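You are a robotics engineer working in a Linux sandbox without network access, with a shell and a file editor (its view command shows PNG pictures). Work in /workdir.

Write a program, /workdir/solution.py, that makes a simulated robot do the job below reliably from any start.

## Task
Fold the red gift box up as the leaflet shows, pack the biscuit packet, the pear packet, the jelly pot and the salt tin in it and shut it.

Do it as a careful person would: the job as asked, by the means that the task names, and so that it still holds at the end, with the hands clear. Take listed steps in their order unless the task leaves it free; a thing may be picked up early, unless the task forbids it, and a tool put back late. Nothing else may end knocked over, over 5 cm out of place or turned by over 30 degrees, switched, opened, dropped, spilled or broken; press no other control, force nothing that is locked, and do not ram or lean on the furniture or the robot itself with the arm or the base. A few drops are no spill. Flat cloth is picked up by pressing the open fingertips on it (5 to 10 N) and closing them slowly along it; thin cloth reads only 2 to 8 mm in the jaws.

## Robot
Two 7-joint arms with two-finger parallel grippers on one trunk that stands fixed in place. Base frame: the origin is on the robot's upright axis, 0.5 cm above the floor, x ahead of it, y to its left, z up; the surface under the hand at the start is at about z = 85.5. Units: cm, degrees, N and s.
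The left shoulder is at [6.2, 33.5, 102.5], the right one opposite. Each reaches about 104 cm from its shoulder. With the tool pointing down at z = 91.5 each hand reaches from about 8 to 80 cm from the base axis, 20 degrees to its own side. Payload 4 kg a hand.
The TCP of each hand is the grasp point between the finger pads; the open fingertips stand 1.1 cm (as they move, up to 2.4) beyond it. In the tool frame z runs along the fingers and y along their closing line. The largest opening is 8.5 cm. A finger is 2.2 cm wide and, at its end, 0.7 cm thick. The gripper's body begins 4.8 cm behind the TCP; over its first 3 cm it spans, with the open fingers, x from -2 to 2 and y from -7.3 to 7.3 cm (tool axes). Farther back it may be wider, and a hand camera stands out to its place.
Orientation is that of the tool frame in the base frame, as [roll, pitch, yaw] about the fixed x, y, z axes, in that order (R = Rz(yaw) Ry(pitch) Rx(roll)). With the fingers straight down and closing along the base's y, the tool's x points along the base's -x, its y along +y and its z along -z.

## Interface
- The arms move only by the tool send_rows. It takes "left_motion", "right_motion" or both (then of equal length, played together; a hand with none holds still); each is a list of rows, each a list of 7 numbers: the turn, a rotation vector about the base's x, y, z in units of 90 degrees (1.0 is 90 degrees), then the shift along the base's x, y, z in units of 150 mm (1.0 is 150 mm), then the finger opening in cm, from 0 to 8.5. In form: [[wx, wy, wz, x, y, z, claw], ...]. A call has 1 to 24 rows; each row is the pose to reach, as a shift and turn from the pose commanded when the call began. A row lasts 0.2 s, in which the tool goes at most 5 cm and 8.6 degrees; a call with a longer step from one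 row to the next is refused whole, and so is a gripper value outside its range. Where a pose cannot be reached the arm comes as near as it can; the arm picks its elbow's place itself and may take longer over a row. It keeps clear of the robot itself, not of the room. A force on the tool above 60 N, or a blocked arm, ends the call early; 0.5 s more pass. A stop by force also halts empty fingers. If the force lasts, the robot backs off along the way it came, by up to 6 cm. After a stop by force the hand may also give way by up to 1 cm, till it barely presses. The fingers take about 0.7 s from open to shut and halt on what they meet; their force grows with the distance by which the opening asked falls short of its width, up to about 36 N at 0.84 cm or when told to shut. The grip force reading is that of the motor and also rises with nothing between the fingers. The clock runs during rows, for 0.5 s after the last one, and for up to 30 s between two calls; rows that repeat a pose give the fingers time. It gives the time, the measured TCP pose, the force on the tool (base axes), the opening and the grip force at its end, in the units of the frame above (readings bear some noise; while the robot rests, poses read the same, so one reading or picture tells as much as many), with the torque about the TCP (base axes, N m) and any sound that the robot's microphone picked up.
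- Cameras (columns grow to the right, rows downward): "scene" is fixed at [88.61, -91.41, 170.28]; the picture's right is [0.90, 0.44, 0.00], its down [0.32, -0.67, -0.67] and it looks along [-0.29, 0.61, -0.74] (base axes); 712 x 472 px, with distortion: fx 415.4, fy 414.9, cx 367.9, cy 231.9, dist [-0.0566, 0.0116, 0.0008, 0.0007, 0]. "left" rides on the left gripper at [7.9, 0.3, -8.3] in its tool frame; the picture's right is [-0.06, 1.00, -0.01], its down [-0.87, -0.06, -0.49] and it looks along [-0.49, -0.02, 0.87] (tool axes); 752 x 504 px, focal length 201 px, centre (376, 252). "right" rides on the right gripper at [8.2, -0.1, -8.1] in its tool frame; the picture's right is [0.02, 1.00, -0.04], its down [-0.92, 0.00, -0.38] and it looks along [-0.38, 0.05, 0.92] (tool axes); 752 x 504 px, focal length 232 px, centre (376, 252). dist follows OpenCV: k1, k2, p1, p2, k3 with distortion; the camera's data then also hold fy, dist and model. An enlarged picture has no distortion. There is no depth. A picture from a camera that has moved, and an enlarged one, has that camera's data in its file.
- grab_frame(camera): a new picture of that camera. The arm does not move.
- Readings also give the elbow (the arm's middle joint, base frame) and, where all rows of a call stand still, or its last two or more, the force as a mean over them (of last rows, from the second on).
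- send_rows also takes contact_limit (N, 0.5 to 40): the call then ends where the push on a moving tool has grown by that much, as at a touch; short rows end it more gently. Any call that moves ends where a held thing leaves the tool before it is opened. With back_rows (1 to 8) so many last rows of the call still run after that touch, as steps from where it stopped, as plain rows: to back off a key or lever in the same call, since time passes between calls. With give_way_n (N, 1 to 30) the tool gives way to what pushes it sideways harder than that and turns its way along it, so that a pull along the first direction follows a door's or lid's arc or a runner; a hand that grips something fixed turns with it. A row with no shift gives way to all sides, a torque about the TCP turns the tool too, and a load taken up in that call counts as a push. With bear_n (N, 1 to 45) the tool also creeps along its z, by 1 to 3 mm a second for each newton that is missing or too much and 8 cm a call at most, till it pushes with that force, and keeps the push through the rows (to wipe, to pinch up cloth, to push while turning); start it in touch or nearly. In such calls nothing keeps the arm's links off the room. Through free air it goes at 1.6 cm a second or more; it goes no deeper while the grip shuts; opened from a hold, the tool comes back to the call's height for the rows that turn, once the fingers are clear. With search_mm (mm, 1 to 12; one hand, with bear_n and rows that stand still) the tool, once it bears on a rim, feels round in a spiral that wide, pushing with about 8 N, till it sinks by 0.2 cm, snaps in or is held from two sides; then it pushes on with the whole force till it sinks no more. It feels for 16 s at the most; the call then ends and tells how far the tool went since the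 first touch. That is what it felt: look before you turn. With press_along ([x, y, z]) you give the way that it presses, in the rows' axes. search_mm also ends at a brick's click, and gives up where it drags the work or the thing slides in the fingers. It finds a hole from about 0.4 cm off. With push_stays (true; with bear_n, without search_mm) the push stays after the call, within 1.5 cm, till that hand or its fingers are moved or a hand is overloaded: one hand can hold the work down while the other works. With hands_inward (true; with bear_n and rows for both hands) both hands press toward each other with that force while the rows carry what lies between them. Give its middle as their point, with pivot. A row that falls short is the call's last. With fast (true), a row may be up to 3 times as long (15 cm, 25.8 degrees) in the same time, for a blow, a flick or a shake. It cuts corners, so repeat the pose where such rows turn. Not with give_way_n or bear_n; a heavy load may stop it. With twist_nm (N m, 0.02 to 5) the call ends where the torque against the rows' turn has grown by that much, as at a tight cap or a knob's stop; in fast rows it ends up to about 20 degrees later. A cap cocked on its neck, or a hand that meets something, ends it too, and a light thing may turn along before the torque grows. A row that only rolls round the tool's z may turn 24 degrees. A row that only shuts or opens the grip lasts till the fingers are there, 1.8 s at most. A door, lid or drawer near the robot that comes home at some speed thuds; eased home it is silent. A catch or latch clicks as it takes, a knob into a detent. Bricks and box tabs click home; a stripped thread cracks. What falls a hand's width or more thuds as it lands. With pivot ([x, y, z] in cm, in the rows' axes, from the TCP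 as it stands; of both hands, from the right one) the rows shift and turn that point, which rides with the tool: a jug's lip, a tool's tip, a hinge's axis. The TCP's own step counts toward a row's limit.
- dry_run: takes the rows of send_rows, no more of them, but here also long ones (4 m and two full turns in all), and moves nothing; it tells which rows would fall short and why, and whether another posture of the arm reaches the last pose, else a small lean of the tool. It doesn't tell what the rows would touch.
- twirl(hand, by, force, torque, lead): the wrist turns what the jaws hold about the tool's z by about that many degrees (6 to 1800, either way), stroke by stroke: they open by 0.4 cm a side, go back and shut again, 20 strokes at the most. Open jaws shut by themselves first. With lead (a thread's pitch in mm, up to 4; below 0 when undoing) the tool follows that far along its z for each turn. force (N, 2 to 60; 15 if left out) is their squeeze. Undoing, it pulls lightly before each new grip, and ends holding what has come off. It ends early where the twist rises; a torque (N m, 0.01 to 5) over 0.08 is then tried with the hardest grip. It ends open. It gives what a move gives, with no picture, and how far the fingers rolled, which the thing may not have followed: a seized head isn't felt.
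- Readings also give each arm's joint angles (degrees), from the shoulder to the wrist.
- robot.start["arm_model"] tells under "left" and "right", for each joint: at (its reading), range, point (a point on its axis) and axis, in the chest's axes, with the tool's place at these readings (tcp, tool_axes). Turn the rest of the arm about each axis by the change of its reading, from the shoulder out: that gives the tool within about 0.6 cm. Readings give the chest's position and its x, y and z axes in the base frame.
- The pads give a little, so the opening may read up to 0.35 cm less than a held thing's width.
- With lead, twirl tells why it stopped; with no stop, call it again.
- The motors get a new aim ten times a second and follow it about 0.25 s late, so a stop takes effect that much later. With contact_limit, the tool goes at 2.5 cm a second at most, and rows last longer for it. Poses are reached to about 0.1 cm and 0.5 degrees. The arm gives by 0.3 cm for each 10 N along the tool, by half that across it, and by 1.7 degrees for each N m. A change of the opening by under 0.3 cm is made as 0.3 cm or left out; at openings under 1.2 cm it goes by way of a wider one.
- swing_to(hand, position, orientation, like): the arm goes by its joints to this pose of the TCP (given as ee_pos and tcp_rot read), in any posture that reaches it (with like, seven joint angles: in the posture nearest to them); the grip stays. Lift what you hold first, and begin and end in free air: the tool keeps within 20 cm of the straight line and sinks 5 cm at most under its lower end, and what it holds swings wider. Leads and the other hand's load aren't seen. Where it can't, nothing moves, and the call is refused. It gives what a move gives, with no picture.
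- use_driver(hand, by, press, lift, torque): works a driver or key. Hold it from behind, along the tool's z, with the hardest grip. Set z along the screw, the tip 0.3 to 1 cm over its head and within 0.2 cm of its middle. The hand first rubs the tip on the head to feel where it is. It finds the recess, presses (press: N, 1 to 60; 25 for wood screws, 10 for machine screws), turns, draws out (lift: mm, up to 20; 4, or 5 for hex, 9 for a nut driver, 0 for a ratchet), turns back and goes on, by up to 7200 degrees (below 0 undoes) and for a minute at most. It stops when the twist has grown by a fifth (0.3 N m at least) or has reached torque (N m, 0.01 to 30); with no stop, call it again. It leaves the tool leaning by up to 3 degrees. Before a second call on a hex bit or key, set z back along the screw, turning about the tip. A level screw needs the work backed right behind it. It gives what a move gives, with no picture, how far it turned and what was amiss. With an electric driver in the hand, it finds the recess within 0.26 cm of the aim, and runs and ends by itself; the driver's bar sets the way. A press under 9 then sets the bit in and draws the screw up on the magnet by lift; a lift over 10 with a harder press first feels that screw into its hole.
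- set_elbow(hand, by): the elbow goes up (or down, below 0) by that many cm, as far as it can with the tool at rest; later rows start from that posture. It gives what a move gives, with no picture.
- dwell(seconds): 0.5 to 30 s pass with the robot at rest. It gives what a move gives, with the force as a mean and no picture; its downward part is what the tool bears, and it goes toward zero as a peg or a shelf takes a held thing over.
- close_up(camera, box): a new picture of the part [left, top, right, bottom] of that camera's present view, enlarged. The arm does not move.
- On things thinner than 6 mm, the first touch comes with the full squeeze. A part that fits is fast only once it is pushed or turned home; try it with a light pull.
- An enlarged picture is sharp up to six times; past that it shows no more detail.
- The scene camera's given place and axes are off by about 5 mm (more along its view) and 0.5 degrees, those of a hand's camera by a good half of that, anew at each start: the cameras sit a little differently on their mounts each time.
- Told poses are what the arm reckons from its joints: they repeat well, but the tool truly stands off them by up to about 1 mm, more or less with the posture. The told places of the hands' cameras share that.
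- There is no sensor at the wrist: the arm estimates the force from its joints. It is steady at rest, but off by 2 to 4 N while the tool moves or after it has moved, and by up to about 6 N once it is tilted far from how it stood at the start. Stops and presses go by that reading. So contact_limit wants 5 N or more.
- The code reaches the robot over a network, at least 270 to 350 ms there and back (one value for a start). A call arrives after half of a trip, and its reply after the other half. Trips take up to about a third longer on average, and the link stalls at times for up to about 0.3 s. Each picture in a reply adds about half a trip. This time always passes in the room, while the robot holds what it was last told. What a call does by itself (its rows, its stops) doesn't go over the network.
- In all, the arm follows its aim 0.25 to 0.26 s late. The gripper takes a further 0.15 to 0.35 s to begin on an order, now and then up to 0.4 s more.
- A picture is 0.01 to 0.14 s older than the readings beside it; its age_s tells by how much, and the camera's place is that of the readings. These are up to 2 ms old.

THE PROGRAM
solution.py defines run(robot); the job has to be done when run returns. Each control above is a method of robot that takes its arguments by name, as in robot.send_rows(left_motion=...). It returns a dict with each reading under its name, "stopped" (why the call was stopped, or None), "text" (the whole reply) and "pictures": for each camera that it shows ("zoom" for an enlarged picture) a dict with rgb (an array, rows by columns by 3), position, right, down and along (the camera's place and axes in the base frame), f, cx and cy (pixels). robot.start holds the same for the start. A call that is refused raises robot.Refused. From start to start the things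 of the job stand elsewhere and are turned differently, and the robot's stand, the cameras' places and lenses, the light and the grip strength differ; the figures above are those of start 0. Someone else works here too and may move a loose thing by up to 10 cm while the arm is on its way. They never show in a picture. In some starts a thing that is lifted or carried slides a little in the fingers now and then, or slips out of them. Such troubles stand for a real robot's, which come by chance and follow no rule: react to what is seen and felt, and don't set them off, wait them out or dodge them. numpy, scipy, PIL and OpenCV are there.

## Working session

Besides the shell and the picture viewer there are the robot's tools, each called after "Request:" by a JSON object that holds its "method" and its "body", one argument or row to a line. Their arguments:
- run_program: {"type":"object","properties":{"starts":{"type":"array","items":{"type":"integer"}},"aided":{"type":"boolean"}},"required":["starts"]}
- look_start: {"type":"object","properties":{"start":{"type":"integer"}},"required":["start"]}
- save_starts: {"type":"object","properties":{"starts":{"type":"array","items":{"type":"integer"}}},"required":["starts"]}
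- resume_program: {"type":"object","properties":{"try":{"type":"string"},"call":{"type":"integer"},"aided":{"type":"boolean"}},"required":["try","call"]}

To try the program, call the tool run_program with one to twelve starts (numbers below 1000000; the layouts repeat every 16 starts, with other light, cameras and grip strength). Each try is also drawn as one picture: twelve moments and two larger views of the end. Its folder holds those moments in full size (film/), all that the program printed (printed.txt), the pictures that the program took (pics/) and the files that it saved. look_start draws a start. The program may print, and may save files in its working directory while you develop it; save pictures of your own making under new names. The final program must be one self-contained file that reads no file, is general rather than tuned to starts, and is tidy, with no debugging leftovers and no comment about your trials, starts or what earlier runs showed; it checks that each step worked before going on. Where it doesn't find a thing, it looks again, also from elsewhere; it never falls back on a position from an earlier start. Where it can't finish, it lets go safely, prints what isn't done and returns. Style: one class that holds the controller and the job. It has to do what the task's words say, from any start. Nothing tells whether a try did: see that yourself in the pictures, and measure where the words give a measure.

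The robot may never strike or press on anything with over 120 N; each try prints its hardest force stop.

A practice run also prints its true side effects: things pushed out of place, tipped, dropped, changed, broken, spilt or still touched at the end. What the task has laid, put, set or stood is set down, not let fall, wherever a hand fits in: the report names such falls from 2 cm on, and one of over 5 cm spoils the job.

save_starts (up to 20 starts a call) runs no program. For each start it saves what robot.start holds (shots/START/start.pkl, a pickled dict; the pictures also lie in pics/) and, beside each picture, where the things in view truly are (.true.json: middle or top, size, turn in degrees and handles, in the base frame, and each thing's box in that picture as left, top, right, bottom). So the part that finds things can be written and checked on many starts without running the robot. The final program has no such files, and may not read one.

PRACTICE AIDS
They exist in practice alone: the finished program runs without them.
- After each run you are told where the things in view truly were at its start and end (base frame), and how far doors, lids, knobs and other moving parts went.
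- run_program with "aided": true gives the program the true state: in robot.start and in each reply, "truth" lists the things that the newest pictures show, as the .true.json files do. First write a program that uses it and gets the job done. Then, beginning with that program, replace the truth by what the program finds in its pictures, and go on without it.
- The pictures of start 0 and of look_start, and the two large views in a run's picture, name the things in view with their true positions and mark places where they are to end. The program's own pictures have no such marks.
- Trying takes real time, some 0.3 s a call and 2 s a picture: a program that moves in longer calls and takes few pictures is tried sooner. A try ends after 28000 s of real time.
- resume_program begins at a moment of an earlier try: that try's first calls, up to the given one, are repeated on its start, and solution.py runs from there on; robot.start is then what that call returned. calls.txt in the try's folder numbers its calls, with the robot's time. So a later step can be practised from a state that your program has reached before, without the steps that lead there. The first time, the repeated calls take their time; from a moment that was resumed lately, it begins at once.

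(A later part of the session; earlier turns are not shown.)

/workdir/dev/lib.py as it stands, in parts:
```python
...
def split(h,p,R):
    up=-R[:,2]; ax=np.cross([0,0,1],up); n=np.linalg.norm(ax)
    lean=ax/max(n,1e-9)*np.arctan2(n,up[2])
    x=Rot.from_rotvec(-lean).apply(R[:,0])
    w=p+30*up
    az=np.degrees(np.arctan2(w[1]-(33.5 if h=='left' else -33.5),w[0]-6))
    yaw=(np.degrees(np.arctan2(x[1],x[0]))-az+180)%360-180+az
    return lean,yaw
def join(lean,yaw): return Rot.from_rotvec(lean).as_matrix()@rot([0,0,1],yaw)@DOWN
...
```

```bash
cd /workdir && python3 - <<'E'
import glob,itertools
ab={'send_rows':'r','grab_frame':'g','close_up':'C','dwell':'d','set_elbow':'e','swing_to':'S'}
for s in (1600,1601,1604,1607,1610,1611,1615):
    L=[l.split() for l in open(f'runs/073_start{s}/calls.txt')]
    q=''.join(ab[l[3]] for l in L)
    print(s,''.join(k+(str(n) if (n:=len(list(g)))>1 else '') for k,g in itertools.groupby(q)))
E
```

```text
1600 S2rgrgr5gr2grgrgr2g2r9drg2r3drg2r9drgr4g2r5dr3g2r4dr3g2r8g2r3drgr6dr2egr5drgr6dr4gr15grer3dr3gr10gr6dr5er10grer3dr6gr4drgr2egr10gr4drgr5dr3grgCrgCrgCrgCr7grgCrgCrgCrgCrgCr4gr5gCr2gCrgCregCrgCrgCr4gr5gCrgr7gCrgCrgCrgCrgCr4gr5gCr2gCrgCrgCrgCrgCr4gr5gCr3g2r5dr3g2r9g2r2dr3g4
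1601 S2rgrgr5gr2grgrgr2g2r9drg2r3drg2r9drgr4g2r5dr3g2r9g2r3drgr6dr2gr5drgr2er4dr4gr15grer3dr3gr10gr6dr16grer3dr6gr4drgr2gr10gr4drgr5dr3grgCrgCrgCrgCrgCrgCrgCrgCr7grgCrgCrgCrgCrgCr4gr5gCr2gCrgCrgCrgCrgCr4gr5gCrgr7gCrgCrgCr2gCrgCrgCrgCrgCr4gr5gCr2gCrgCrgCrgCrgCr4gr5gCr3g2rer4dr3g2r9g2r2dr3g4
1604 S2rgrgr5gr2grgrgr2g2r9drg2r8drg2r3drg2r10drgr4g2r5dr3g2r4dr3g2r8g2r3drgr6dr2egr5drgr7dr4gr15grer3dr3gr10gr6dr15gr4dr6gr4drgr2gr10gr4drgr5dr3gr2gCrgCr7grgCrgCrgCrgCrgCr4gr5gCr2gCrgCrgCrgCrgCr4gCrgCrgCrgCrgCr4gr5gCrgr7gCrgCrgCrgCrgCr4gr5gCr2gCrgCregCrgCrgCr4gr5gCr3g2rer4dr3g2r9g2r2dr3g4
1607 S2rgrgr5gr2grgrgr2g2r9drg2r8drg2r3drg2r10drgr4g2r5dr3g2r4dr3g2r8g2r3drgr6dr2egr5drgr7dr4gr16grer3dr3egr10gr6dr15grer3dr6gr4drgr2egr10gr4drgr5dr3grgCrgCrgCrgCrgCrgCr7grgCrgCrgCrgCrgCr4gr5gCr2gCrgCrgCrgCrgCr4gr5gCrgr7gCrgCrgCrgCrgCr4gr5gCr2gCrgCrgCrgCrgCr4gr5gCr3g2r5dr3g2r9g2r2dr3g4
1610 S2rgrgr5gr2grgrgr2g2r9drg2r3drg2r10drgr4g2r5dr3g2r9g2r3drgr6dr2gr5drgr2er4dr4gr15gr4dr3gr10gr6dr17grer3dr6gr4drgr2egr10gr4drgr5dr3grgCrgCrgCrgCr7grgCrgCrgCr2gCrgCrgCrgCrgCr4gr5gCr2gCrgCrgCrgCrgCr4gr5gCregr7gCrgCrgCrgCrgCr4gr5gCr2gCrgCrgCrgCrgCr4gr5gCr3g2r5dr3g2r9g2r3dr4g4
1611 S2rgrgr5gr2grgrgr2g2r9drg2r8drg2r3drg2r10drgr4g2r5dr3g2r8g2r3drgr6dr2gr5drgr6dr4gr5er10gr4dr3gr7er3gr2er4dr16gr4dr6gr4drgrgr10gr4drgr2er3dr3gr2gCrgCrgCrgCr7grgCrgCregCrgCrgCr4gr5gCrergCrgCrgCrgCrgCr4gr5gCrgr7gCrgCrgCrgCrgCr4gr5gCr2gCrgCrgCrgCrgCr4gr5gCr3g2rer4dr3g2r9g2r2dr3g4
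1615 S2rgrgr5gr2grgrgr2g2r7g2r7drg2r3drg2r10drgr4g2r5dr3g2r4dr3g2r4dr3g2r8g2r3drgr6dr2egr5drgr7dr4gr15grer3dr3gr10gr6dr15grer3dr6gr4drgr2egr10gr4drgr5dr3grgCrgCrgCrgCr7grgCrgCrgCrgCr4gCrgCrgCrgCrgCr4gr5gCr2gCrgCrgCrgCrgCr4gr5gCrgr7gCrgCrgCrgCrgCr4gr5gCr2gCrgCrgCrgCrgCr4gr5gCr3g2r5dr3g2r9g2r2dr3g4
```

```bash
cd /workdir && md5sum solution.py && sed -n 428,441p solution.py && python3 - <<'E'
for s,(a,b) in {1604:(745,775),1615:(712,738),1601:(780,800),1610:(660,682)}.items():
    L=[l.split() for l in open(f'runs/073_start{s}/calls.txt')]
    print(s,[(l[0],l[1],l[3][:5]) for l in L if a<float(l[1])<b])
E
ls runs/073_start1604/pics | grep png | tr '\n' ' ' | cut -c1-2500
```

```text
3bcf8a3f906e740551094db030b91473  solution.py
    def hop(self, hand, pose):
        """Travel level, at the height of the higher end."""
        rise = pose[0][2] - self.aim[hand][0][2]
        self.travel(hand, relaxed(hand, shifted(self.aim[hand] if rise > 0 else pose, abs(rise) * UP)), pose)

    def grip(self, hand, gap):
        """Set the opening; gives the opening that the fingers came to."""
        pose = opened(self.aim[hand], gap)
        self.move(hand, pose, pose)
        return self.gap(hand)

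    def wait(self, seconds=CREASE_TIME):
        self.note(self.robot.dwell(seconds=seconds))

1604 [('303', '748.4', 'send_'), ('304', '748.7', 'grab_'), ('305', '749.2', 'close'), ('306', '751.5', 'send_'), ('307', '751.8', 'grab_'), ('308', '752.3', 'close'), ('309', '755.7', 'send_'), ('310', '756.0', 'grab_'), ('311', '756.5', 'close'), ('312', '758.9', 'send_'), ('313', '760.4', 'send_'), ('314', '761.7', 'send_'), ('315', '766.3', 'send_'), ('316', '766.6', 'grab_'), ('317', '767.2', 'close'), ('318', '769.9', 'send_'), ('319', '770.2', 'grab_'), ('320', '770.7', 'close')]
1615 [('284', '714.5', 'send_'), ('285', '714.9', 'grab_'), ('286', '715.4', 'close'), ('287', '719.5', 'send_'), ('288', '719.8', 'grab_'), ('289', '720.4', 'close'), ('290', '722.6', 'send_'), ('291', '723.0', 'grab_'), ('292', '723.5', 'close'), ('293', '725.6', 'send_'), ('294', '727.1', 'send_'), ('295', '728.5', 'send_'), ('296', '730.9', 'send_'), ('297', '731.3', 'grab_'), ('298', '731.8', 'close'), ('299', '734.9', 'send_'), ('300', '735.2', 'grab_'), ('301', '735.7', 'close')]
1601 [('331', '781.3', 'send_'), ('332', '781.7', 'grab_'), ('333', '782.2', 'close'), ('334', '785.2', 'send_'), ('335', '785.6', 'grab_'), ('336', '786.2', 'close'), ('337', '788.2', 'send_'), ('338', '790.4', 'send_'), ('339', '790.7', 'grab_'), ('340', '791.3', 'close'), ('341', '794.1', 'send_'), ('342', '794.5', 'grab_'), ('343', '795.0', 'close'), ('344', '798.1', 'send_'), ('345', '798.5', 'grab_'), ('346', '799.1', 'close')]
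1610 [('255', '660.4', 'send_'), ('256', '660.8', 'grab_'), ('257', '661.3', 'close'), ('258', '664.1', 'send_'), ('259', '664.5', 'grab_'), ('260', '665.0', 'close'), ('261', '670.3', 'send_'), ('262', '670.6', 'grab_'), ('263', '671.2', 'close'), ('264', '673.2', 'send_'), ('265', '677.1', 'send_'), ('266', '677.5', 'grab_'), ('267', '678.0', 'close'), ('268', '680.8', 'send_'), ('269', '681.2', 'grab_'), ('270', '681.7', 'close')]
000_left.png 000_right.png 000_scene.png 006_right.png 009_right.png 016_right.png 021_left.png 023_left.png 026_left.png 029_left.png 031_right.png 047_left.png 048_right.png 063_left.png 064_right.png 073_left.png 074_right.png 091_right.png 097_left.png 098_right.png 110_left.png 111_right.png 122_left.png 123_right.png 133_left.png 134_left.png 142_left.png 154_left.png 164_left.png 178_left.png 196_left.png 207_left.png 219_right.png 244_right.png 256_right.png 264_right.png 267_right.png 279_left.png 287_left.png 297_left.png 301_left.png 302_zoom.png 304_left.png 305_zoom.png 313_right.png 315_left.png 316_zoom.png 318_left.png 319_zoom.png 322_left.png 323_zoom.png 325_left.png 326_zoom.png 328_left.png 329_zoom.png 334_right.png 340_left.png 341_zoom.png 344_left.png 345_zoom.png 348_left.png 349_zoom.png 351_left.png 352_zoom.png 354_left.png 355_zoom.png 357_left.png 358_zoom.png 363_left.png 364_zoom.png 366_left.png 367_zoom.png 370_left.png 371_zoom.png 373_left.png 374_zoom.png 376_left.png 377_zoom.png 382_right.png 388_left.png 389_zoom.png 391_right.png 400_left.png 401_zoom.png 403_left.png 404_zoom.png 406_left.png 407_zoom.png 409_left.png 410_zoom.png 412_left.png 413_zoom.png 418_right.png 425_left.png 426_zoom.png 429_left.png 430_zoom.png 432_left.png 433_zoom.png 436_left.png 437_zoom.png 439_left.png 440_zoom.png 442_left.png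 443_zoom.png 448_right.png 455_left.png 456_zoom.png 460_left.png 461_right.png 473_left.png 474_right.png 484_left.png 485_right.png 493_left.png 494_right.png 495_left.png 496_right.png 
```

```bash
cd /workdir && python3 - <<'E'
import glob
from PIL import Image, ImageDraw
W,H=376,252
want={1604:[308,311,317,320],1615:[289,292,298,301],1601:[333,336,340,343],1610:[260,263,267,270]}
im=Image.new('RGB',(W*4,H*4))
for r,(s,cs) in enumerate(want.items()):
    L=[l.split() for l in open(f'runs/073_start{s}/calls.txt')]
    cu=[int(l[0]) for l in L if l[3]=='close_up']
    z=sorted(glob.glob(f'runs/073_start{s}/pics/*_zoom.png'))
    assert len(z)==len(cu)
    for c,n in enumerate(cs):
        zf=z[cu.index(n)]; k=int(zf.split('/')[-1][:3])-1
        f=Image.open(f'runs/073_start{s}/pics/{k:03d}_left.png').convert('RGB').resize((W,H),Image.LANCZOS)
        ImageDraw.Draw(f).text((4,4),f'{s} call {n-1}',fill=(0,255,255))
        im.paste(f,(c*W,r*H))
im.save('/tmp/retries.png')
E
```

```text
(no output)
```

View /tmp/retries.png

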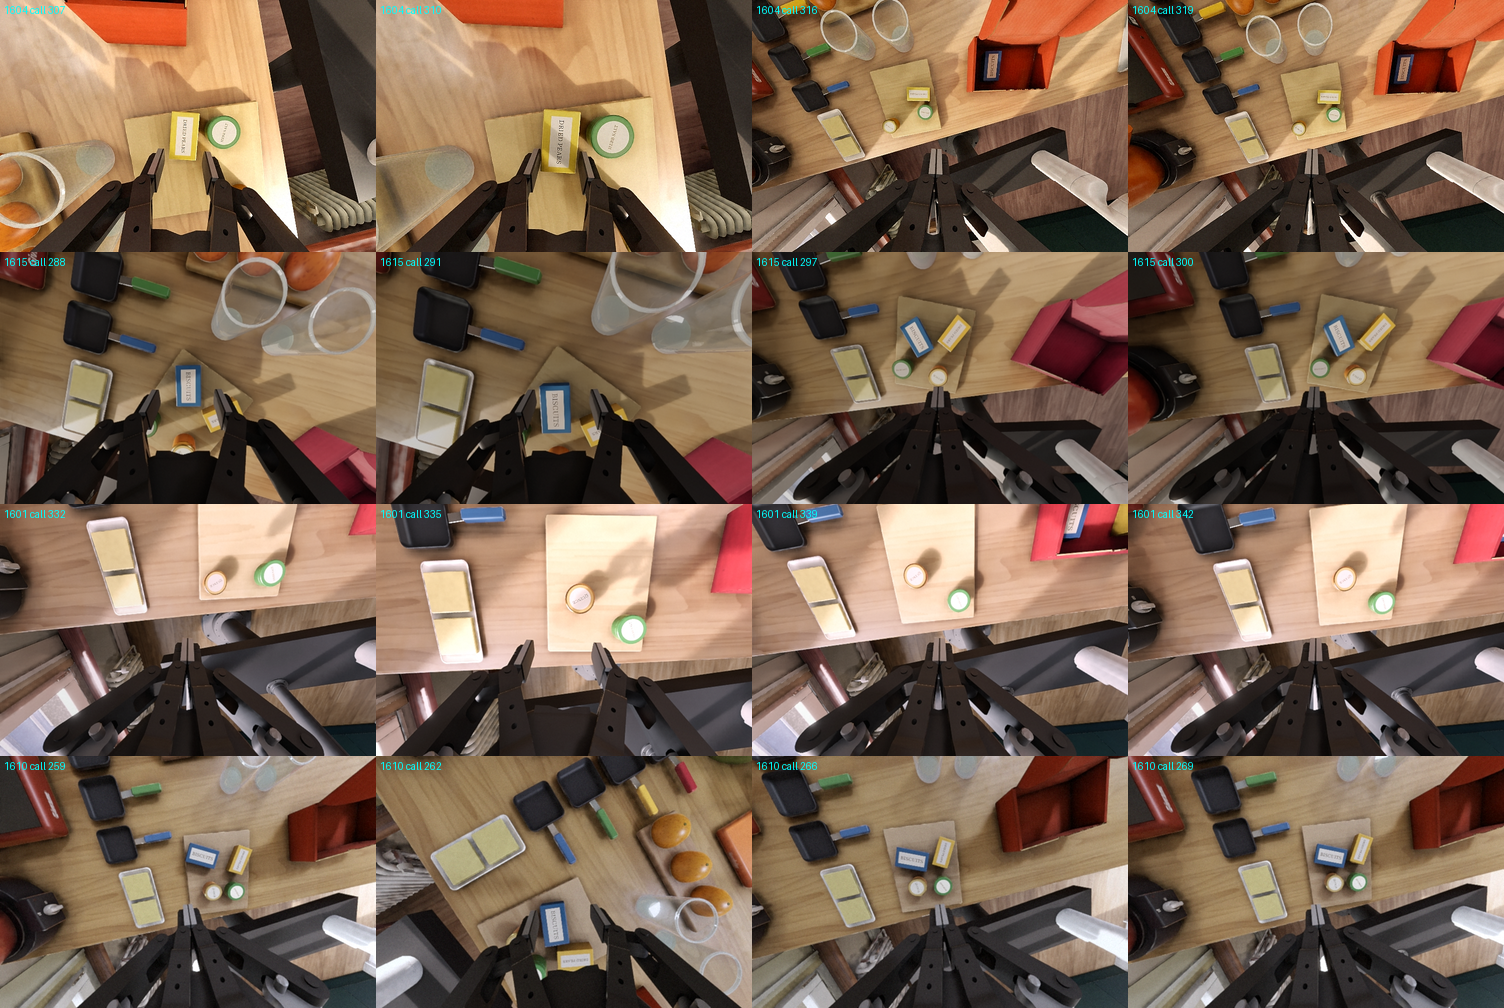

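```bash
cd /workdir && python3 - <<'E'
for s in (1604,1615):
    L=[l.split() for l in open(f'runs/073_start{s}/calls.txt')]
    k=[l[3] for l in L]; t=[float(l[1]) for l in L]
    for i in range(len(L)-7):
        if k[i]=='close_up' and k[i+1:i+5]==['send_rows']*4 and k[i+5]=='grab_frame':
            print(s,L[i][0],[round(t[j]-t[j-1],1) for j in range(i+1,i+5)],'RETRY' if k[i+6]=='close_up' else 'carried')
E
for s in 1606 1608 1612 1613 1622 1624 1628 1629 2019 2020 2023 2031; do ls -d runs/*_start$s shots/$s 2>/dev/null; done; echo checked
```

```text
1604 283 [2.6, 1.8, 3.6, 2.6] carried
1604 311 [2.4, 1.5, 1.3, 4.6] RETRY
1604 329 [3.2, 1.6, 4.2, 3.4] carried
1604 364 [2.9, 1.7, 3.8, 3.1] carried
1604 393 [2.9, 1.5, 2.2, 3.2] carried
1615 292 [2.1, 1.5, 1.4, 2.4] RETRY
1615 310 [2.7, 1.7, 2.7, 2.7] carried
1615 338 [2.4, 1.8, 1.9, 3.6] carried
1615 373 [2.4, 2.4, 2.8, 3.1] carried
1615 401 [2.9, 2.4, 3.4, 3.0] carried
checked
```

Request:
{"method": "run_program", "body": {
  "starts": [1606,1608,1612,1613,1622,1624,1628,1629,2019,2020,2023,2031]
}}

```text
start 1606: the program ran to its end; ended at 971 s after 410 calls; force stops 0; side effects: none; picture: runs/074_start1606/film.png
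truly, at the start (base frame, cm): red gift box middle [48.4, -7.6, 86.8], turned -86.0 degrees; biscuit packet middle [56.4, 29.6, 89.2], turned -145.0 degrees; red gift box inside top [48.8, -7.5, 86.9], turned -86.0 degrees; pear packet middle [54.5, 21.5, 89.0], turned -22.0 degrees; jelly pot middle [42.8, 23.0, 89.5], turned 180.0 degrees; salt tin middle [45.7, 29.6, 89.3], turned 117.0 degrees; red gift box front wall middle [39.5, -8.2, 86.8], turned to 0.0 degrees (shut 90.0, open 0.0); red gift box back wall middle [57.4, -6.9, 86.8], turned to -0.0 degrees (shut 90.0, open 0.0); red gift box right outer wall middle [49.4, -20.5, 86.8], turned to 0.0 degrees (shut 90.0, open 0.0); red gift box left outer wall middle [47.5, 5.4, 86.8], turned to 0.0 degrees (shut 90.0, open 0.0); red gift box right front ear middle [40.5, -20.7, 86.8], turned to -0.0 degrees (shut 90.0, open 0.0); red gift box left front ear middle [38.7, 4.3, 86.8], turned to -0.0 degrees (shut 90.0, open 0.0); red gift box right wall top middle [49.6, -23.7, 86.8], turned to 0.0 degrees (shut 90.0, open 0.0); red gift box left wall top middle [47.2, 8.5, 86.8], turned to 0.0 degrees (shut 90.0, open 0.0); red gift box right back ear middle [58.1, -19.4, 86.8], turned to 0.0 degrees (shut 90.0, open 0.0); red gift box left back ear middle [56.3, 5.6, 86.8], turned to 0.0 degrees (shut 90.0, open 0.0)
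truly, at the end (base frame, cm): red gift box middle [47.9, -3.8, 86.8], turned -91.0 degrees; biscuit packet middle [48.4, 2.2, 88.2], turned 178.0 degrees; red gift box inside top [48.3, -3.9, 86.9], turned -91.0 degrees; pear packet middle [48.3, -10.2, 88.1], turned 2.0 degrees; jelly pot middle [51.0, -4.2, 88.5], turned 160.0 degrees; salt tin middle [46.1, -4.2, 88.3], turned 112.0 degrees; serving board middle [51.3, 26.1, 87.3], turned -99.0 degrees; red gift box left wall top middle [48.0, 6.0, 92.6], turned to 89.9 degrees (shut 90.0, open 0.0); red gift box left outer wall middle [48.1, 6.3, 89.7], turned to 89.6 degrees (shut 90.0, open 0.0); red gift box left inner wall middle [48.0, 5.8, 89.8], turned to 90.1 degrees (shut 90.0, open 0.0); red gift box left lid wing middle [48.0, 5.3, 90.2], turned to 93.5 degrees (shut 90.0, open 0.0); red gift box left front ear middle [44.6, 6.1, 89.6], turned to 89.5 degrees (shut 90.0, open 0.0); red gift box right wall top middle [47.8, -13.7, 92.6], turned to 89.7 degrees (shut 90.0, open 0.0); juice glass middle [68.8, 18.4, 90.7], turned 116.0 degrees; red gift box right lid wing middle [47.8, -13.0, 90.2], turned to 92.1 degrees (shut 90.0, open 0.0); red gift box right outer wall middle [47.8, -13.9, 89.7], turned to 89.6 degrees (shut 90.0, open 0.0)
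truly, parts that move: red gift box front wall turns from 90 (shut) to 0 (open) degrees: 0 at the start, 0 to 150.4 on the way, 89.4 at the end; red gift box back wall turns from 90 (shut) to 0 (open) degrees: -0 at the start, -0 to 91.8 on the way, 90.5 at the end; red gift box right outer wall turns from 90 (shut) to 0 (open) degrees: 0 at the start, 0 to 90.4 on the way, 89.6 at the end; red gift box left outer wall turns from 90 (shut) to 0 (open) degrees: 0 at the start, -0.2 to 90.4 on the way, 89.6 at the end; red gift box right front ear turns from 90 (shut) to 0 (open) degrees: -0 at the start, -28.7 to 149.8 on the way, 89.5 at the end; red gift box left front ear turns from 90 (shut) to 0 (open) degrees: -0 at the start, -28.7 to 155.2 on the way, 89.5 at the end; red gift box right wall top turns from 90 (shut) to 0 (open) degrees: 0 at the start, 0 to 103.7 on the way, 89.7 at the end; red gift box left wall top turns from 90 (shut) to 0 (open) degrees: 0 at the start, 0 to 103.5 on the way, 89.9 at the end
The box is folded, packed and shut.

start 1608: the program ran to its end; ended at 949 s after 408 calls; force stops 0; side effects: none; picture: runs/074_start1608/film.png
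truly, at the start (base frame, cm): red gift box middle [48.5, -25.3, 86.4], turned -78.0 degrees; biscuit packet middle [52.4, 16.2, 88.9], turned -85.0 degrees; red gift box inside top [48.9, -25.2, 86.5], turned -78.0 degrees; pear packet middle [47.9, 9.3, 88.6], turned -4.0 degrees; jelly pot middle [39.1, 12.5, 89.1], turned 19.0 degrees; salt tin middle [42.2, 20.6, 88.8], turned -7.0 degrees; red gift box front wall middle [39.8, -27.2, 86.4], turned to 0.0 degrees (shut 90.0, open 0.0); serving board middle [48.0, 14.3, 86.9], turned -116.0 degrees; red gift box left front ear middle [37.3, -14.9, 86.4], turned to -0.0 degrees (shut 90.0, open 0.0); red gift box left outer wall middle [45.8, -12.6, 86.4], turned to 0.0 degrees (shut 90.0, open 0.0); red gift box left wall top middle [45.2, -9.5, 86.4], turned to 0.0 degrees (shut 90.0, open 0.0); red gift box right front ear middle [42.5, -39.4, 86.4], turned to -0.0 degrees (shut 90.0, open 0.0); red gift box left inner wall middle [44.5, -6.5, 86.4], turned to 0.0 degrees (shut 90.0, open 0.0); red gift box back wall middle [57.3, -23.4, 86.4], turned to -0.0 degrees (shut 90.0, open 0.0); red gift box right outer wall middle [51.2, -38.0, 86.4], turned to 0.0 degrees (shut 90.0, open 0.0); red gift box left back ear middle [54.6, -11.2, 86.4], turned to 0.0 degrees (shut 90.0, open 0.0)
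truly, at the end (base frame, cm): red gift box middle [48.1, -16.6, 86.4], turned -83.0 degrees; biscuit packet middle [47.8, -10.5, 87.9], turned -174.0 degrees; red gift box inside top [48.5, -16.5, 86.5], turned -83.0 degrees; pear packet middle [49.4, -22.8, 87.6], turned 9.0 degrees; jelly pot middle [51.1, -16.3, 88.1], turned 19.0 degrees; salt tin middle [46.2, -17.0, 87.8], turned -4.0 degrees; red gift box left wall top middle [46.8, -6.8, 92.2], turned to 90.7 degrees (shut 90.0, open 0.0); serving board middle [48.0, 14.3, 86.9], turned -116.0 degrees; red gift box left outer wall middle [46.8, -6.6, 89.3], turned to 89.5 degrees (shut 90.0, open 0.0); red gift box left inner wall middle [46.8, -7.0, 89.4], turned to 88.9 degrees (shut 90.0, open 0.0); red gift box left lid wing middle [46.8, -7.5, 89.8], turned to 93.4 degrees (shut 90.0, open 0.0); red gift box right wall top middle [49.3, -26.4, 92.2], turned to 90.3 degrees (shut 90.0, open 0.0); juice glass middle [64.6, 6.0, 90.5], turned 111.0 degrees; red gift box right lid wing middle [49.2, -25.7, 89.8], turned to 92.8 degrees (shut 90.0, open 0.0); red gift box right outer wall middle [49.4, -26.6, 89.3], turned to 89.6 degrees (shut 90.0, open 0.0); red gift box right inner wall middle [49.3, -26.1, 89.4], turned to 90.0 degrees (shut 90.0, open 0.0)
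truly, parts that move: red gift box front wall turns from 90 (shut) to 0 (open) degrees: 0 at the start, 0 to 150.2 on the way, 89.4 at the end; red gift box left front ear turns from 90 (shut) to 0 (open) degrees: -0 at the start, -27.7 to 155.9 on the way, 89.5 at the end; red gift box left outer wall turns from 90 (shut) to 0 (open) degrees: 0 at the start, 0 to 90.5 on the way, 89.5 at the end; red gift box left wall top turns from 90 (shut) to 0 (open) degrees: 0 at the start, 0 to 103.6 on the way, 90.7 at the end; red gift box right front ear turns from 90 (shut) to 0 (open) degrees: -0 at the start, -27.7 to 149.2 on the way, 89.5 at the end; red gift box left inner wall turns from 90 (shut) to 0 (open) degrees: 0 at the start, 0 to 105.5 on the way, 88.9 at the end; red gift box back wall turns from 90 (shut) to 0 (open) degrees: -0 at the start, -0 to 91.8 on the way, 90.5 at the end; red gift box right outer wall turns from 90 (shut) to 0 (open) degrees: 0 at the start, 0 to 90.4 on the way, 89.6 at the end
The box is folded, packed and shut.

start 1612: the program ran to its end; ended at 966 s after 419 calls; force stops 0; side effects: none; picture: runs/074_start1612/film.png
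truly, at the start (base frame, cm): red gift box middle [46.3, -19.8, 86.2], turned -86.0 degrees; biscuit packet middle [40.4, 19.8, 88.7], turned 139.0 degrees; red gift box inside top [46.7, -19.7, 86.3], turned -86.0 degrees; pear packet middle [40.0, 10.1, 88.4], turned 7.0 degrees; jelly pot middle [48.8, 9.9, 89.0], turned 89.0 degrees; salt tin middle [49.5, 17.2, 88.7], turned 173.0 degrees; serving board middle [44.6, 14.1, 86.7], turned 82.0 degrees; juice glass middle [63.1, 19.8, 90.4], turned 98.0 degrees; red gift box front wall middle [37.4, -20.3, 86.2], turned to 0.0 degrees (shut 90.0, open 0.0); red gift box left front ear middle [36.7, -7.8, 86.2], turned to -0.0 degrees (shut 90.0, open 0.0); raclette cheese slice middle [38.0, 40.3, 86.9]; raclette cheese slice middle [45.6, 40.2, 86.9]; cheese plate middle [41.8, 40.2, 86.5], turned 90.0 degrees; red gift box left inner wall middle [45.1, -0.6, 86.2], turned to 0.0 degrees (shut 90.0, open 0.0); red gift box left outer wall middle [45.5, -6.8, 86.2], turned to 0.0 degrees (shut 90.0, open 0.0); red gift box left wall top middle [45.3, -3.7, 86.2], turned to 0.0 degrees (shut 90.0, open 0.0)
truly, at the end (base frame, cm): red gift box middle [45.2, -15.7, 86.2], turned -99.0 degrees; biscuit packet middle [46.4, -9.6, 87.7], turned 169.0 degrees; red gift box inside top [45.6, -15.8, 86.3], turned -99.0 degrees; pear packet middle [44.6, -21.8, 87.5], turned -7.0 degrees; jelly pot middle [48.1, -16.1, 88.0], turned 51.0 degrees; salt tin middle [43.4, -15.4, 87.7], turned 160.0 degrees; serving board middle [44.6, 14.1, 86.7], turned 82.0 degrees; red gift box left wall top middle [46.8, -6.0, 92.0], turned to 93.3 degrees (shut 90.0, open 0.0); red gift box left outer wall middle [46.9, -5.8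, 89.1], turned to 89.6 degrees (shut 90.0, open 0.0); red gift box left front ear middle [43.4, -5.4, 89.0], turned to 89.5 degrees (shut 90.0, open 0.0); red gift box left lid wing middle [46.6, -6.7, 89.6], turned to 93.6 degrees (shut 90.0, open 0.0); red gift box left inner wall middle [46.8, -6.3, 89.1], turned to 86.1 degrees (shut 90.0, open 0.0); juice glass middle [63.2, 3.5, 90.4], turned 84.0 degrees; red gift box right wall top middle [43.6, -25.5, 92.0], turned to 90.7 degrees (shut 90.0, open 0.0); juice glass middle [63.1, 19.8, 90.4], turned 98.0 degrees; red gift box right lid wing middle [43.7, -24.7, 89.6], turned to 93.2 degrees (shut 90.0, open 0.0)
truly, parts that move: red gift box front wall turns from 90 (shut) to 0 (open) degrees: 0 at the start, 0 to 150.1 on the way, 89.3 at the end; red gift box left front ear turns from 90 (shut) to 0 (open) degrees: -0 at the start, -27.7 to 150.2 on the way, 89.5 at the end; red gift box left inner wall turns from 90 (shut) to 0 (open) degrees: 0 at the start, 0 to 105.8 on the way, 86.1 at the end; red gift box left outer wall turns from 90 (shut) to 0 (open) degrees: 0 at the start, 0 to 90.4 on the way, 89.6 at the end; red gift box left wall top turns from 90 (shut) to 0 (open) degrees: 0 at the start, 0 to 103.5 on the way, 93.3 at the end; red gift box left back ear turns from 90 (shut) to 0 (open) degrees: 0 at the start, 0 to 150.3 on the way, 89.6 at the end; red gift box back wall turns from 90 (shut) to 0 (open) degrees: -0 at the start, -0 to 91.8 on the way, 90.7 at the end; red gift box right front ear turns from 90 (shut) to 0 (open) degrees: -0 at the start, -27.7 to 149.3 on the way, 89.5 at the end
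The box is folded, packed and shut.

start 1613: the program ran to its end; ended at 956 s after 414 calls; force stops 0; side effects: none; picture: runs/074_start1613/film.png
truly, at the start (base frame, cm): red gift box middle [52.7, -26.4, 85.4], turned -99.0 degrees; biscuit packet middle [61.4, 11.3, 87.8], turned -118.0 degrees; red gift box inside top [53.1, -26.5, 85.5], turned -99.0 degrees; pear packet middle [63.5, 2.0, 87.7], turned 163.0 degrees; jelly pot middle [54.2, 9.9, 88.2], turned -23.0 degrees; salt tin middle [55.0, 4.0, 87.9], turned -147.0 degrees; fondue pot middle [61.6, 61.5, 96.2], turned -62.0 degrees; fondue warmer middle [59.1, 65.7, 88.4], turned -2.0 degrees; fondue warmer heat dial middle [58.6, 54.2, 88.3], turned to 0.0 degrees (shut 0.0, open 90.0); red gift box front wall middle [43.8, -25.0, 85.4], turned to 0.0 degrees (shut 90.0, open 0.0); red gift box left front ear middle [45.9, -12.7, 85.4], turned to -0.0 degrees (shut 90.0, open 0.0); red gift box left outer wall middle [54.7, -13.6, 85.4], turned to 0.0 degrees (shut 90.0, open 0.0); red gift box right front ear middle [42.0, -37.5, 85.4], turned to -0.0 degrees (shut 90.0, open 0.0); raclette cheese slice middle [50.9, 34.6, 86.1]; red gift box left wall top middle [55.2, -10.5, 85.4], turned to 0.0 degrees (shut 90.0, open 0.0); cheese plate middle [54.7, 34.4, 85.7], turned 88.0 degrees
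truly, at the end (base frame, cm): red gift box middle [46.7, -21.0, 85.4], turned -129.0 degrees; biscuit packet middle [50.8, -16.7, 86.8], turned -43.0 degrees; red gift box inside top [47.0, -21.2, 85.5], turned -129.0 degrees; pear packet middle [42.9, -26.5, 86.7], turned 145.0 degrees; jelly pot middle [48.7, -23.4, 87.2], turned -13.0 degrees; salt tin middle [44.9, -20.4, 86.9], turned -161.0 degrees; serving board middle [59.4, 7.4, 85.9], turned -88.0 degrees; red gift box left wall top middle [52.9, -13.3, 91.2], turned to 91.8 degrees (shut 90.0, open 0.0); red gift box left outer wall middle [53.0, -13.1, 88.3], turned to 89.6 degrees (shut 90.0, open 0.0); red gift box left lid wing middle [52.5, -13.7, 88.9], turned to 88.2 degrees (shut 90.0, open 0.0); red gift box left inner wall middle [52.7, -13.5, 88.4], turned to 88.2 degrees (shut 90.0, open 0.0); red gift box right wall top middle [40.5, -28.7, 91.2], turned to 90.2 degrees (shut 90.0, open 0.0); red gift box right lid wing middle [40.9, -28.1, 88.9], turned to 92.5 degrees (shut 90.0, open 0.0); red gift box right outer wall middle [40.4, -28.9, 88.3], turned to 89.6 degrees (shut 90.0, open 0.0); red gift box right inner wall middle [40.7, -28.5, 88.4], turned to 90.1 degrees (shut 90.0, open 0.0); red gift box right front ear middle [37.9, -26.5, 88.2], turned to 89.5 degrees (shut 90.0, open 0.0)
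truly, parts that move: fondue warmer heat dial turns from 0 (shut) to 90 (open) degrees: 0 at the start, 0 to 0 on the way, 0 at the end; red gift box front wall turns from 90 (shut) to 0 (open) degrees: 0 at the start, 0 to 148.6 on the way, 89.4 at the end; red gift box left front ear turns from 90 (shut) to 0 (open) degrees: -0 at the start, -26.5 to 150.4 on the way, 89.5 at the end; red gift box left outer wall turns from 90 (shut) to 0 (open) degrees: 0 at the start, 0 to 90.4 on the way, 89.6 at the end; red gift box right front ear turns from 90 (shut) to 0 (open) degrees: -0 at the start, -26.5 to 149.3 on the way, 89.5 at the end; red gift box left wall top turns from 90 (shut) to 0 (open) degrees: 0 at the start, 0 to 103.7 on the way, 91.8 at the end; red gift box left inner wall turns from 90 (shut) to 0 (open) degrees: 0 at the start, 0 to 107 on the way, 88.2 at the end; red gift box right outer wall turns from 90 (shut) to 0 (open) degrees: 0 at the start, 0 to 90.4 on the way, 89.6 at the end
The box is folded, packed and shut.

start 1622: the program ran to its end; ended at 968 s after 432 calls; force stops 0; side effects: none; picture: runs/074_start1622/film.png
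truly, at the start (base frame, cm): red gift box middle [48.4, -7.6, 86.8], turned -86.0 degrees; biscuit packet middle [56.4, 29.6, 89.2], turned -145.0 degrees; red gift box inside top [48.8, -7.5, 86.9], turned -86.0 degrees; pear packet middle [54.5, 21.5, 89.0], turned -22.0 degrees; jelly pot middle [42.8, 23.0, 89.5], turned 180.0 degrees; salt tin middle [45.7, 29.6, 89.3], turned 117.0 degrees; red gift box front wall middle [39.5, -8.2, 86.8], turned to 0.0 degrees (shut 90.0, open 0.0); red gift box left outer wall middle [47.5, 5.4, 86.8], turned to 0.0 degrees (shut 90.0, open 0.0); red gift box back wall middle [57.4, -6.9, 86.8], turned to -0.0 degrees (shut 90.0, open 0.0); red gift box left front ear middle [38.7, 4.3, 86.8], turned to -0.0 degrees (shut 90.0, open 0.0); red gift box left wall top middle [47.2, 8.5, 86.8], turned to 0.0 degrees (shut 90.0, open 0.0); red gift box right outer wall middle [49.4, -20.5, 86.8], turned to 0.0 degrees (shut 90.0, open 0.0); red gift box right front ear middle [40.5, -20.7, 86.8], turned to -0.0 degrees (shut 90.0, open 0.0); red gift box left back ear middle [56.3, 5.6, 86.8], turned to 0.0 degrees (shut 90.0, open 0.0); red gift box left inner wall middle [47.0, 11.6, 86.8], turned to 0.0 degrees (shut 90.0, open 0.0); serving board middle [51.3, 26.1, 87.3], turned -99.0 degrees
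truly, at the end (base frame, cm): red gift box middle [46.9, -3.9, 86.8], turned -91.0 degrees; biscuit packet middle [47.3, 2.1, 88.2], turned 177.0 degrees; red gift box inside top [47.3, -3.9, 86.9], turned -91.0 degrees; pear packet middle [47.1, -10.2, 88.1], turned 1.0 degrees; jelly pot middle [49.9, -4.3, 88.5], turned 163.0 degrees; salt tin middle [45.0, -4.2, 88.3], turned 110.0 degrees; serving board middle [51.3, 26.1, 87.3], turned -99.0 degrees; red gift box left wall top middle [47.1, 6.0, 92.6], turned to 91.1 degrees (shut 90.0, open 0.0); red gift box left outer wall middle [47.1, 6.2, 89.7], turned to 89.6 degrees (shut 90.0, open 0.0); red gift box left inner wall middle [47.1, 5.7, 89.7], turned to 88.8 degrees (shut 90.0, open 0.0); red gift box left lid wing middle [47.0, 5.1, 90.2], turned to 95.9 degrees (shut 90.0, open 0.0); red gift box left front ear middle [43.7, 6.1, 89.6], turned to 89.5 degrees (shut 90.0, open 0.0); red gift box right wall top middle [46.7, -13.7, 92.6], turned to 90.4 degrees (shut 90.0, open 0.0); juice glass middle [68.8, 18.4, 90.7], turned 116.0 degrees; red gift box right lid wing middle [46.6, -12.9, 90.2], turned to 94.6 degrees (shut 90.0, open 0.0); red gift box right outer wall middle [46.6, -14.0, 89.7], turned to 89.6 degrees (shut 90.0, open 0.0)
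truly, parts that move: red gift box front wall turns from 90 (shut) to 0 (open) degrees: 0 at the start, 0 to 150.1 on the way, 89.6 at the end; red gift box left outer wall turns from 90 (shut) to 0 (open) degrees: 0 at the start, -0.1 to 90.5 on the way, 89.6 at the end; red gift box back wall turns from 90 (shut) to 0 (open) degrees: -0 at the start, -0 to 91.8 on the way, 90.7 at the end; red gift box left front ear turns from 90 (shut) to 0 (open) degrees: -0 at the start, -27.7 to 150.1 on the way, 89.5 at the end; red gift box left wall top turns from 90 (shut) to 0 (open) degrees: 0 at the start, 0 to 103.3 on the way, 91.1 at the end; red gift box right outer wall turns from 90 (shut) to 0 (open) degrees: 0 at the start, 0 to 90.4 on the way, 89.6 at the end; red gift box right front ear turns from 90 (shut) to 0 (open) degrees: -0 at the start, -27.7 to 152.2 on the way, 89.5 at the end; red gift box left back ear turns from 90 (shut) to 0 (open) degrees: 0 at the start, 0 to 148.1 on the way, 89.6 at the end
The box is folded, packed and shut.

start 1624: the program ran to its end; ended at 961 s after 412 calls; force stops 0; side effects: none; picture: runs/074_start1624/film.png
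truly, at the start (base frame, cm): red gift box middle [48.5, -25.3, 86.4], turned -78.0 degrees; biscuit packet middle [52.4, 16.2, 88.9], turned -85.0 degrees; red gift box inside top [48.9, -25.2, 86.5], turned -78.0 degrees; pear packet middle [47.9, 9.3, 88.6], turned -4.0 degrees; jelly pot middle [39.1, 12.5, 89.1], turned 19.0 degrees; salt tin middle [42.2, 20.6, 88.8], turned -7.0 degrees; red gift box front wall middle [39.8, -27.2, 86.4], turned to 0.0 degrees (shut 90.0, open 0.0); red gift box left front ear middle [37.3, -14.9, 86.4], turned to -0.0 degrees (shut 90.0, open 0.0); red gift box left outer wall middle [45.8, -12.6, 86.4], turned to 0.0 degrees (shut 90.0, open 0.0); red gift box left wall top middle [45.2, -9.5, 86.4], turned to 0.0 degrees (shut 90.0, open 0.0); red gift box left inner wall middle [44.5, -6.5, 86.4], turned to 0.0 degrees (shut 90.0, open 0.0); red gift box left back ear middle [54.6, -11.2, 86.4], turned to 0.0 degrees (shut 90.0, open 0.0); red gift box back wall middle [57.3, -23.4, 86.4], turned to -0.0 degrees (shut 90.0, open 0.0); red gift box right front ear middle [42.5, -39.4, 86.4], turned to -0.0 degrees (shut 90.0, open 0.0); red gift box right outer wall middle [51.2, -38.0, 86.4], turned to 0.0 degrees (shut 90.0, open 0.0); red gift box right wall top middle [51.9, -41.1, 86.4], turned to 0.0 degrees (shut 90.0, open 0.0)
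truly, at the end (base frame, cm): red gift box middle [48.3, -16.7, 86.4], turned -83.0 degrees; biscuit packet middle [47.9, -10.8, 87.9], turned -175.0 degrees; red gift box inside top [48.7, -16.7, 86.5], turned -83.0 degrees; pear packet middle [49.6, -23.1, 87.6], turned 10.0 degrees; jelly pot middle [51.3, -16.6, 88.1], turned 19.0 degrees; salt tin middle [46.4, -17.3, 87.8], turned -13.0 degrees; red gift box left wall top middle [47.1, -6.9, 92.2], turned to 89.5 degrees (shut 90.0, open 0.0); serving board middle [48.0, 14.3, 86.9], turned -116.0 degrees; red gift box left outer wall middle [47.1, -6.7, 89.3], turned to 89.6 degrees (shut 90.0, open 0.0); red gift box left inner wall middle [47.2, -7.1, 89.4], turned to 90.5 degrees (shut 90.0, open 0.0); red gift box left lid wing middle [47.2, -7.6, 89.8], turned to 92.8 degrees (shut 90.0, open 0.0); red gift box left front ear middle [43.8, -7.3, 89.2], turned to 89.5 degrees (shut 90.0, open 0.0); red gift box right wall top middle [49.4, -26.5, 92.2], turned to 90.0 degrees (shut 90.0, open 0.0); juice glass middle [64.6, 6.0, 90.5], turned 111.0 degrees; red gift box right lid wing middle [49.3, -25.9, 89.8], turned to 90.3 degrees (shut 90.0, open 0.0); red gift box right outer wall middle [49.5, -26.7, 89.3], turned to 89.6 degrees (shut 90.0, open 0.0)
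truly, parts that move: red gift box front wall turns from 90 (shut) to 0 (open) degrees: 0 at the start, 0 to 150.6 on the way, 89.5 at the end; red gift box left front ear turns from 90 (shut) to 0 (open) degrees: -0 at the start, -29.8 to 155 on the way, 89.5 at the end; red gift box left outer wall turns from 90 (shut) to 0 (open) degrees: 0 at the start, 0 to 90.4 on the way, 89.6 at the end; red gift box left wall top turns from 90 (shut) to 0 (open) degrees: 0 at the start, 0 to 103.6 on the way, 89.5 at the end; red gift box left inner wall turns from 90 (shut) to 0 (open) degrees: 0 at the start, 0 to 105.6 on the way, 90.5 at the end; red gift box left back ear turns from 90 (shut) to 0 (open) degrees: 0 at the start, 0 to 153.2 on the way, 89.6 at the end; red gift box back wall turns from 90 (shut) to 0 (open) degrees: -0 at the start, -0 to 91.7 on the way, 90.5 at the end; red gift box right front ear turns from 90 (shut) to 0 (open) degrees: -0 at the start, -29.8 to 149.4 on the way, 89.5 at the end
The box is folded, packed and shut.

start 1628: the program ran to its end; ended at 958 s after 409 calls; force stops 0; side effects: none; picture: runs/074_start1628/film.png
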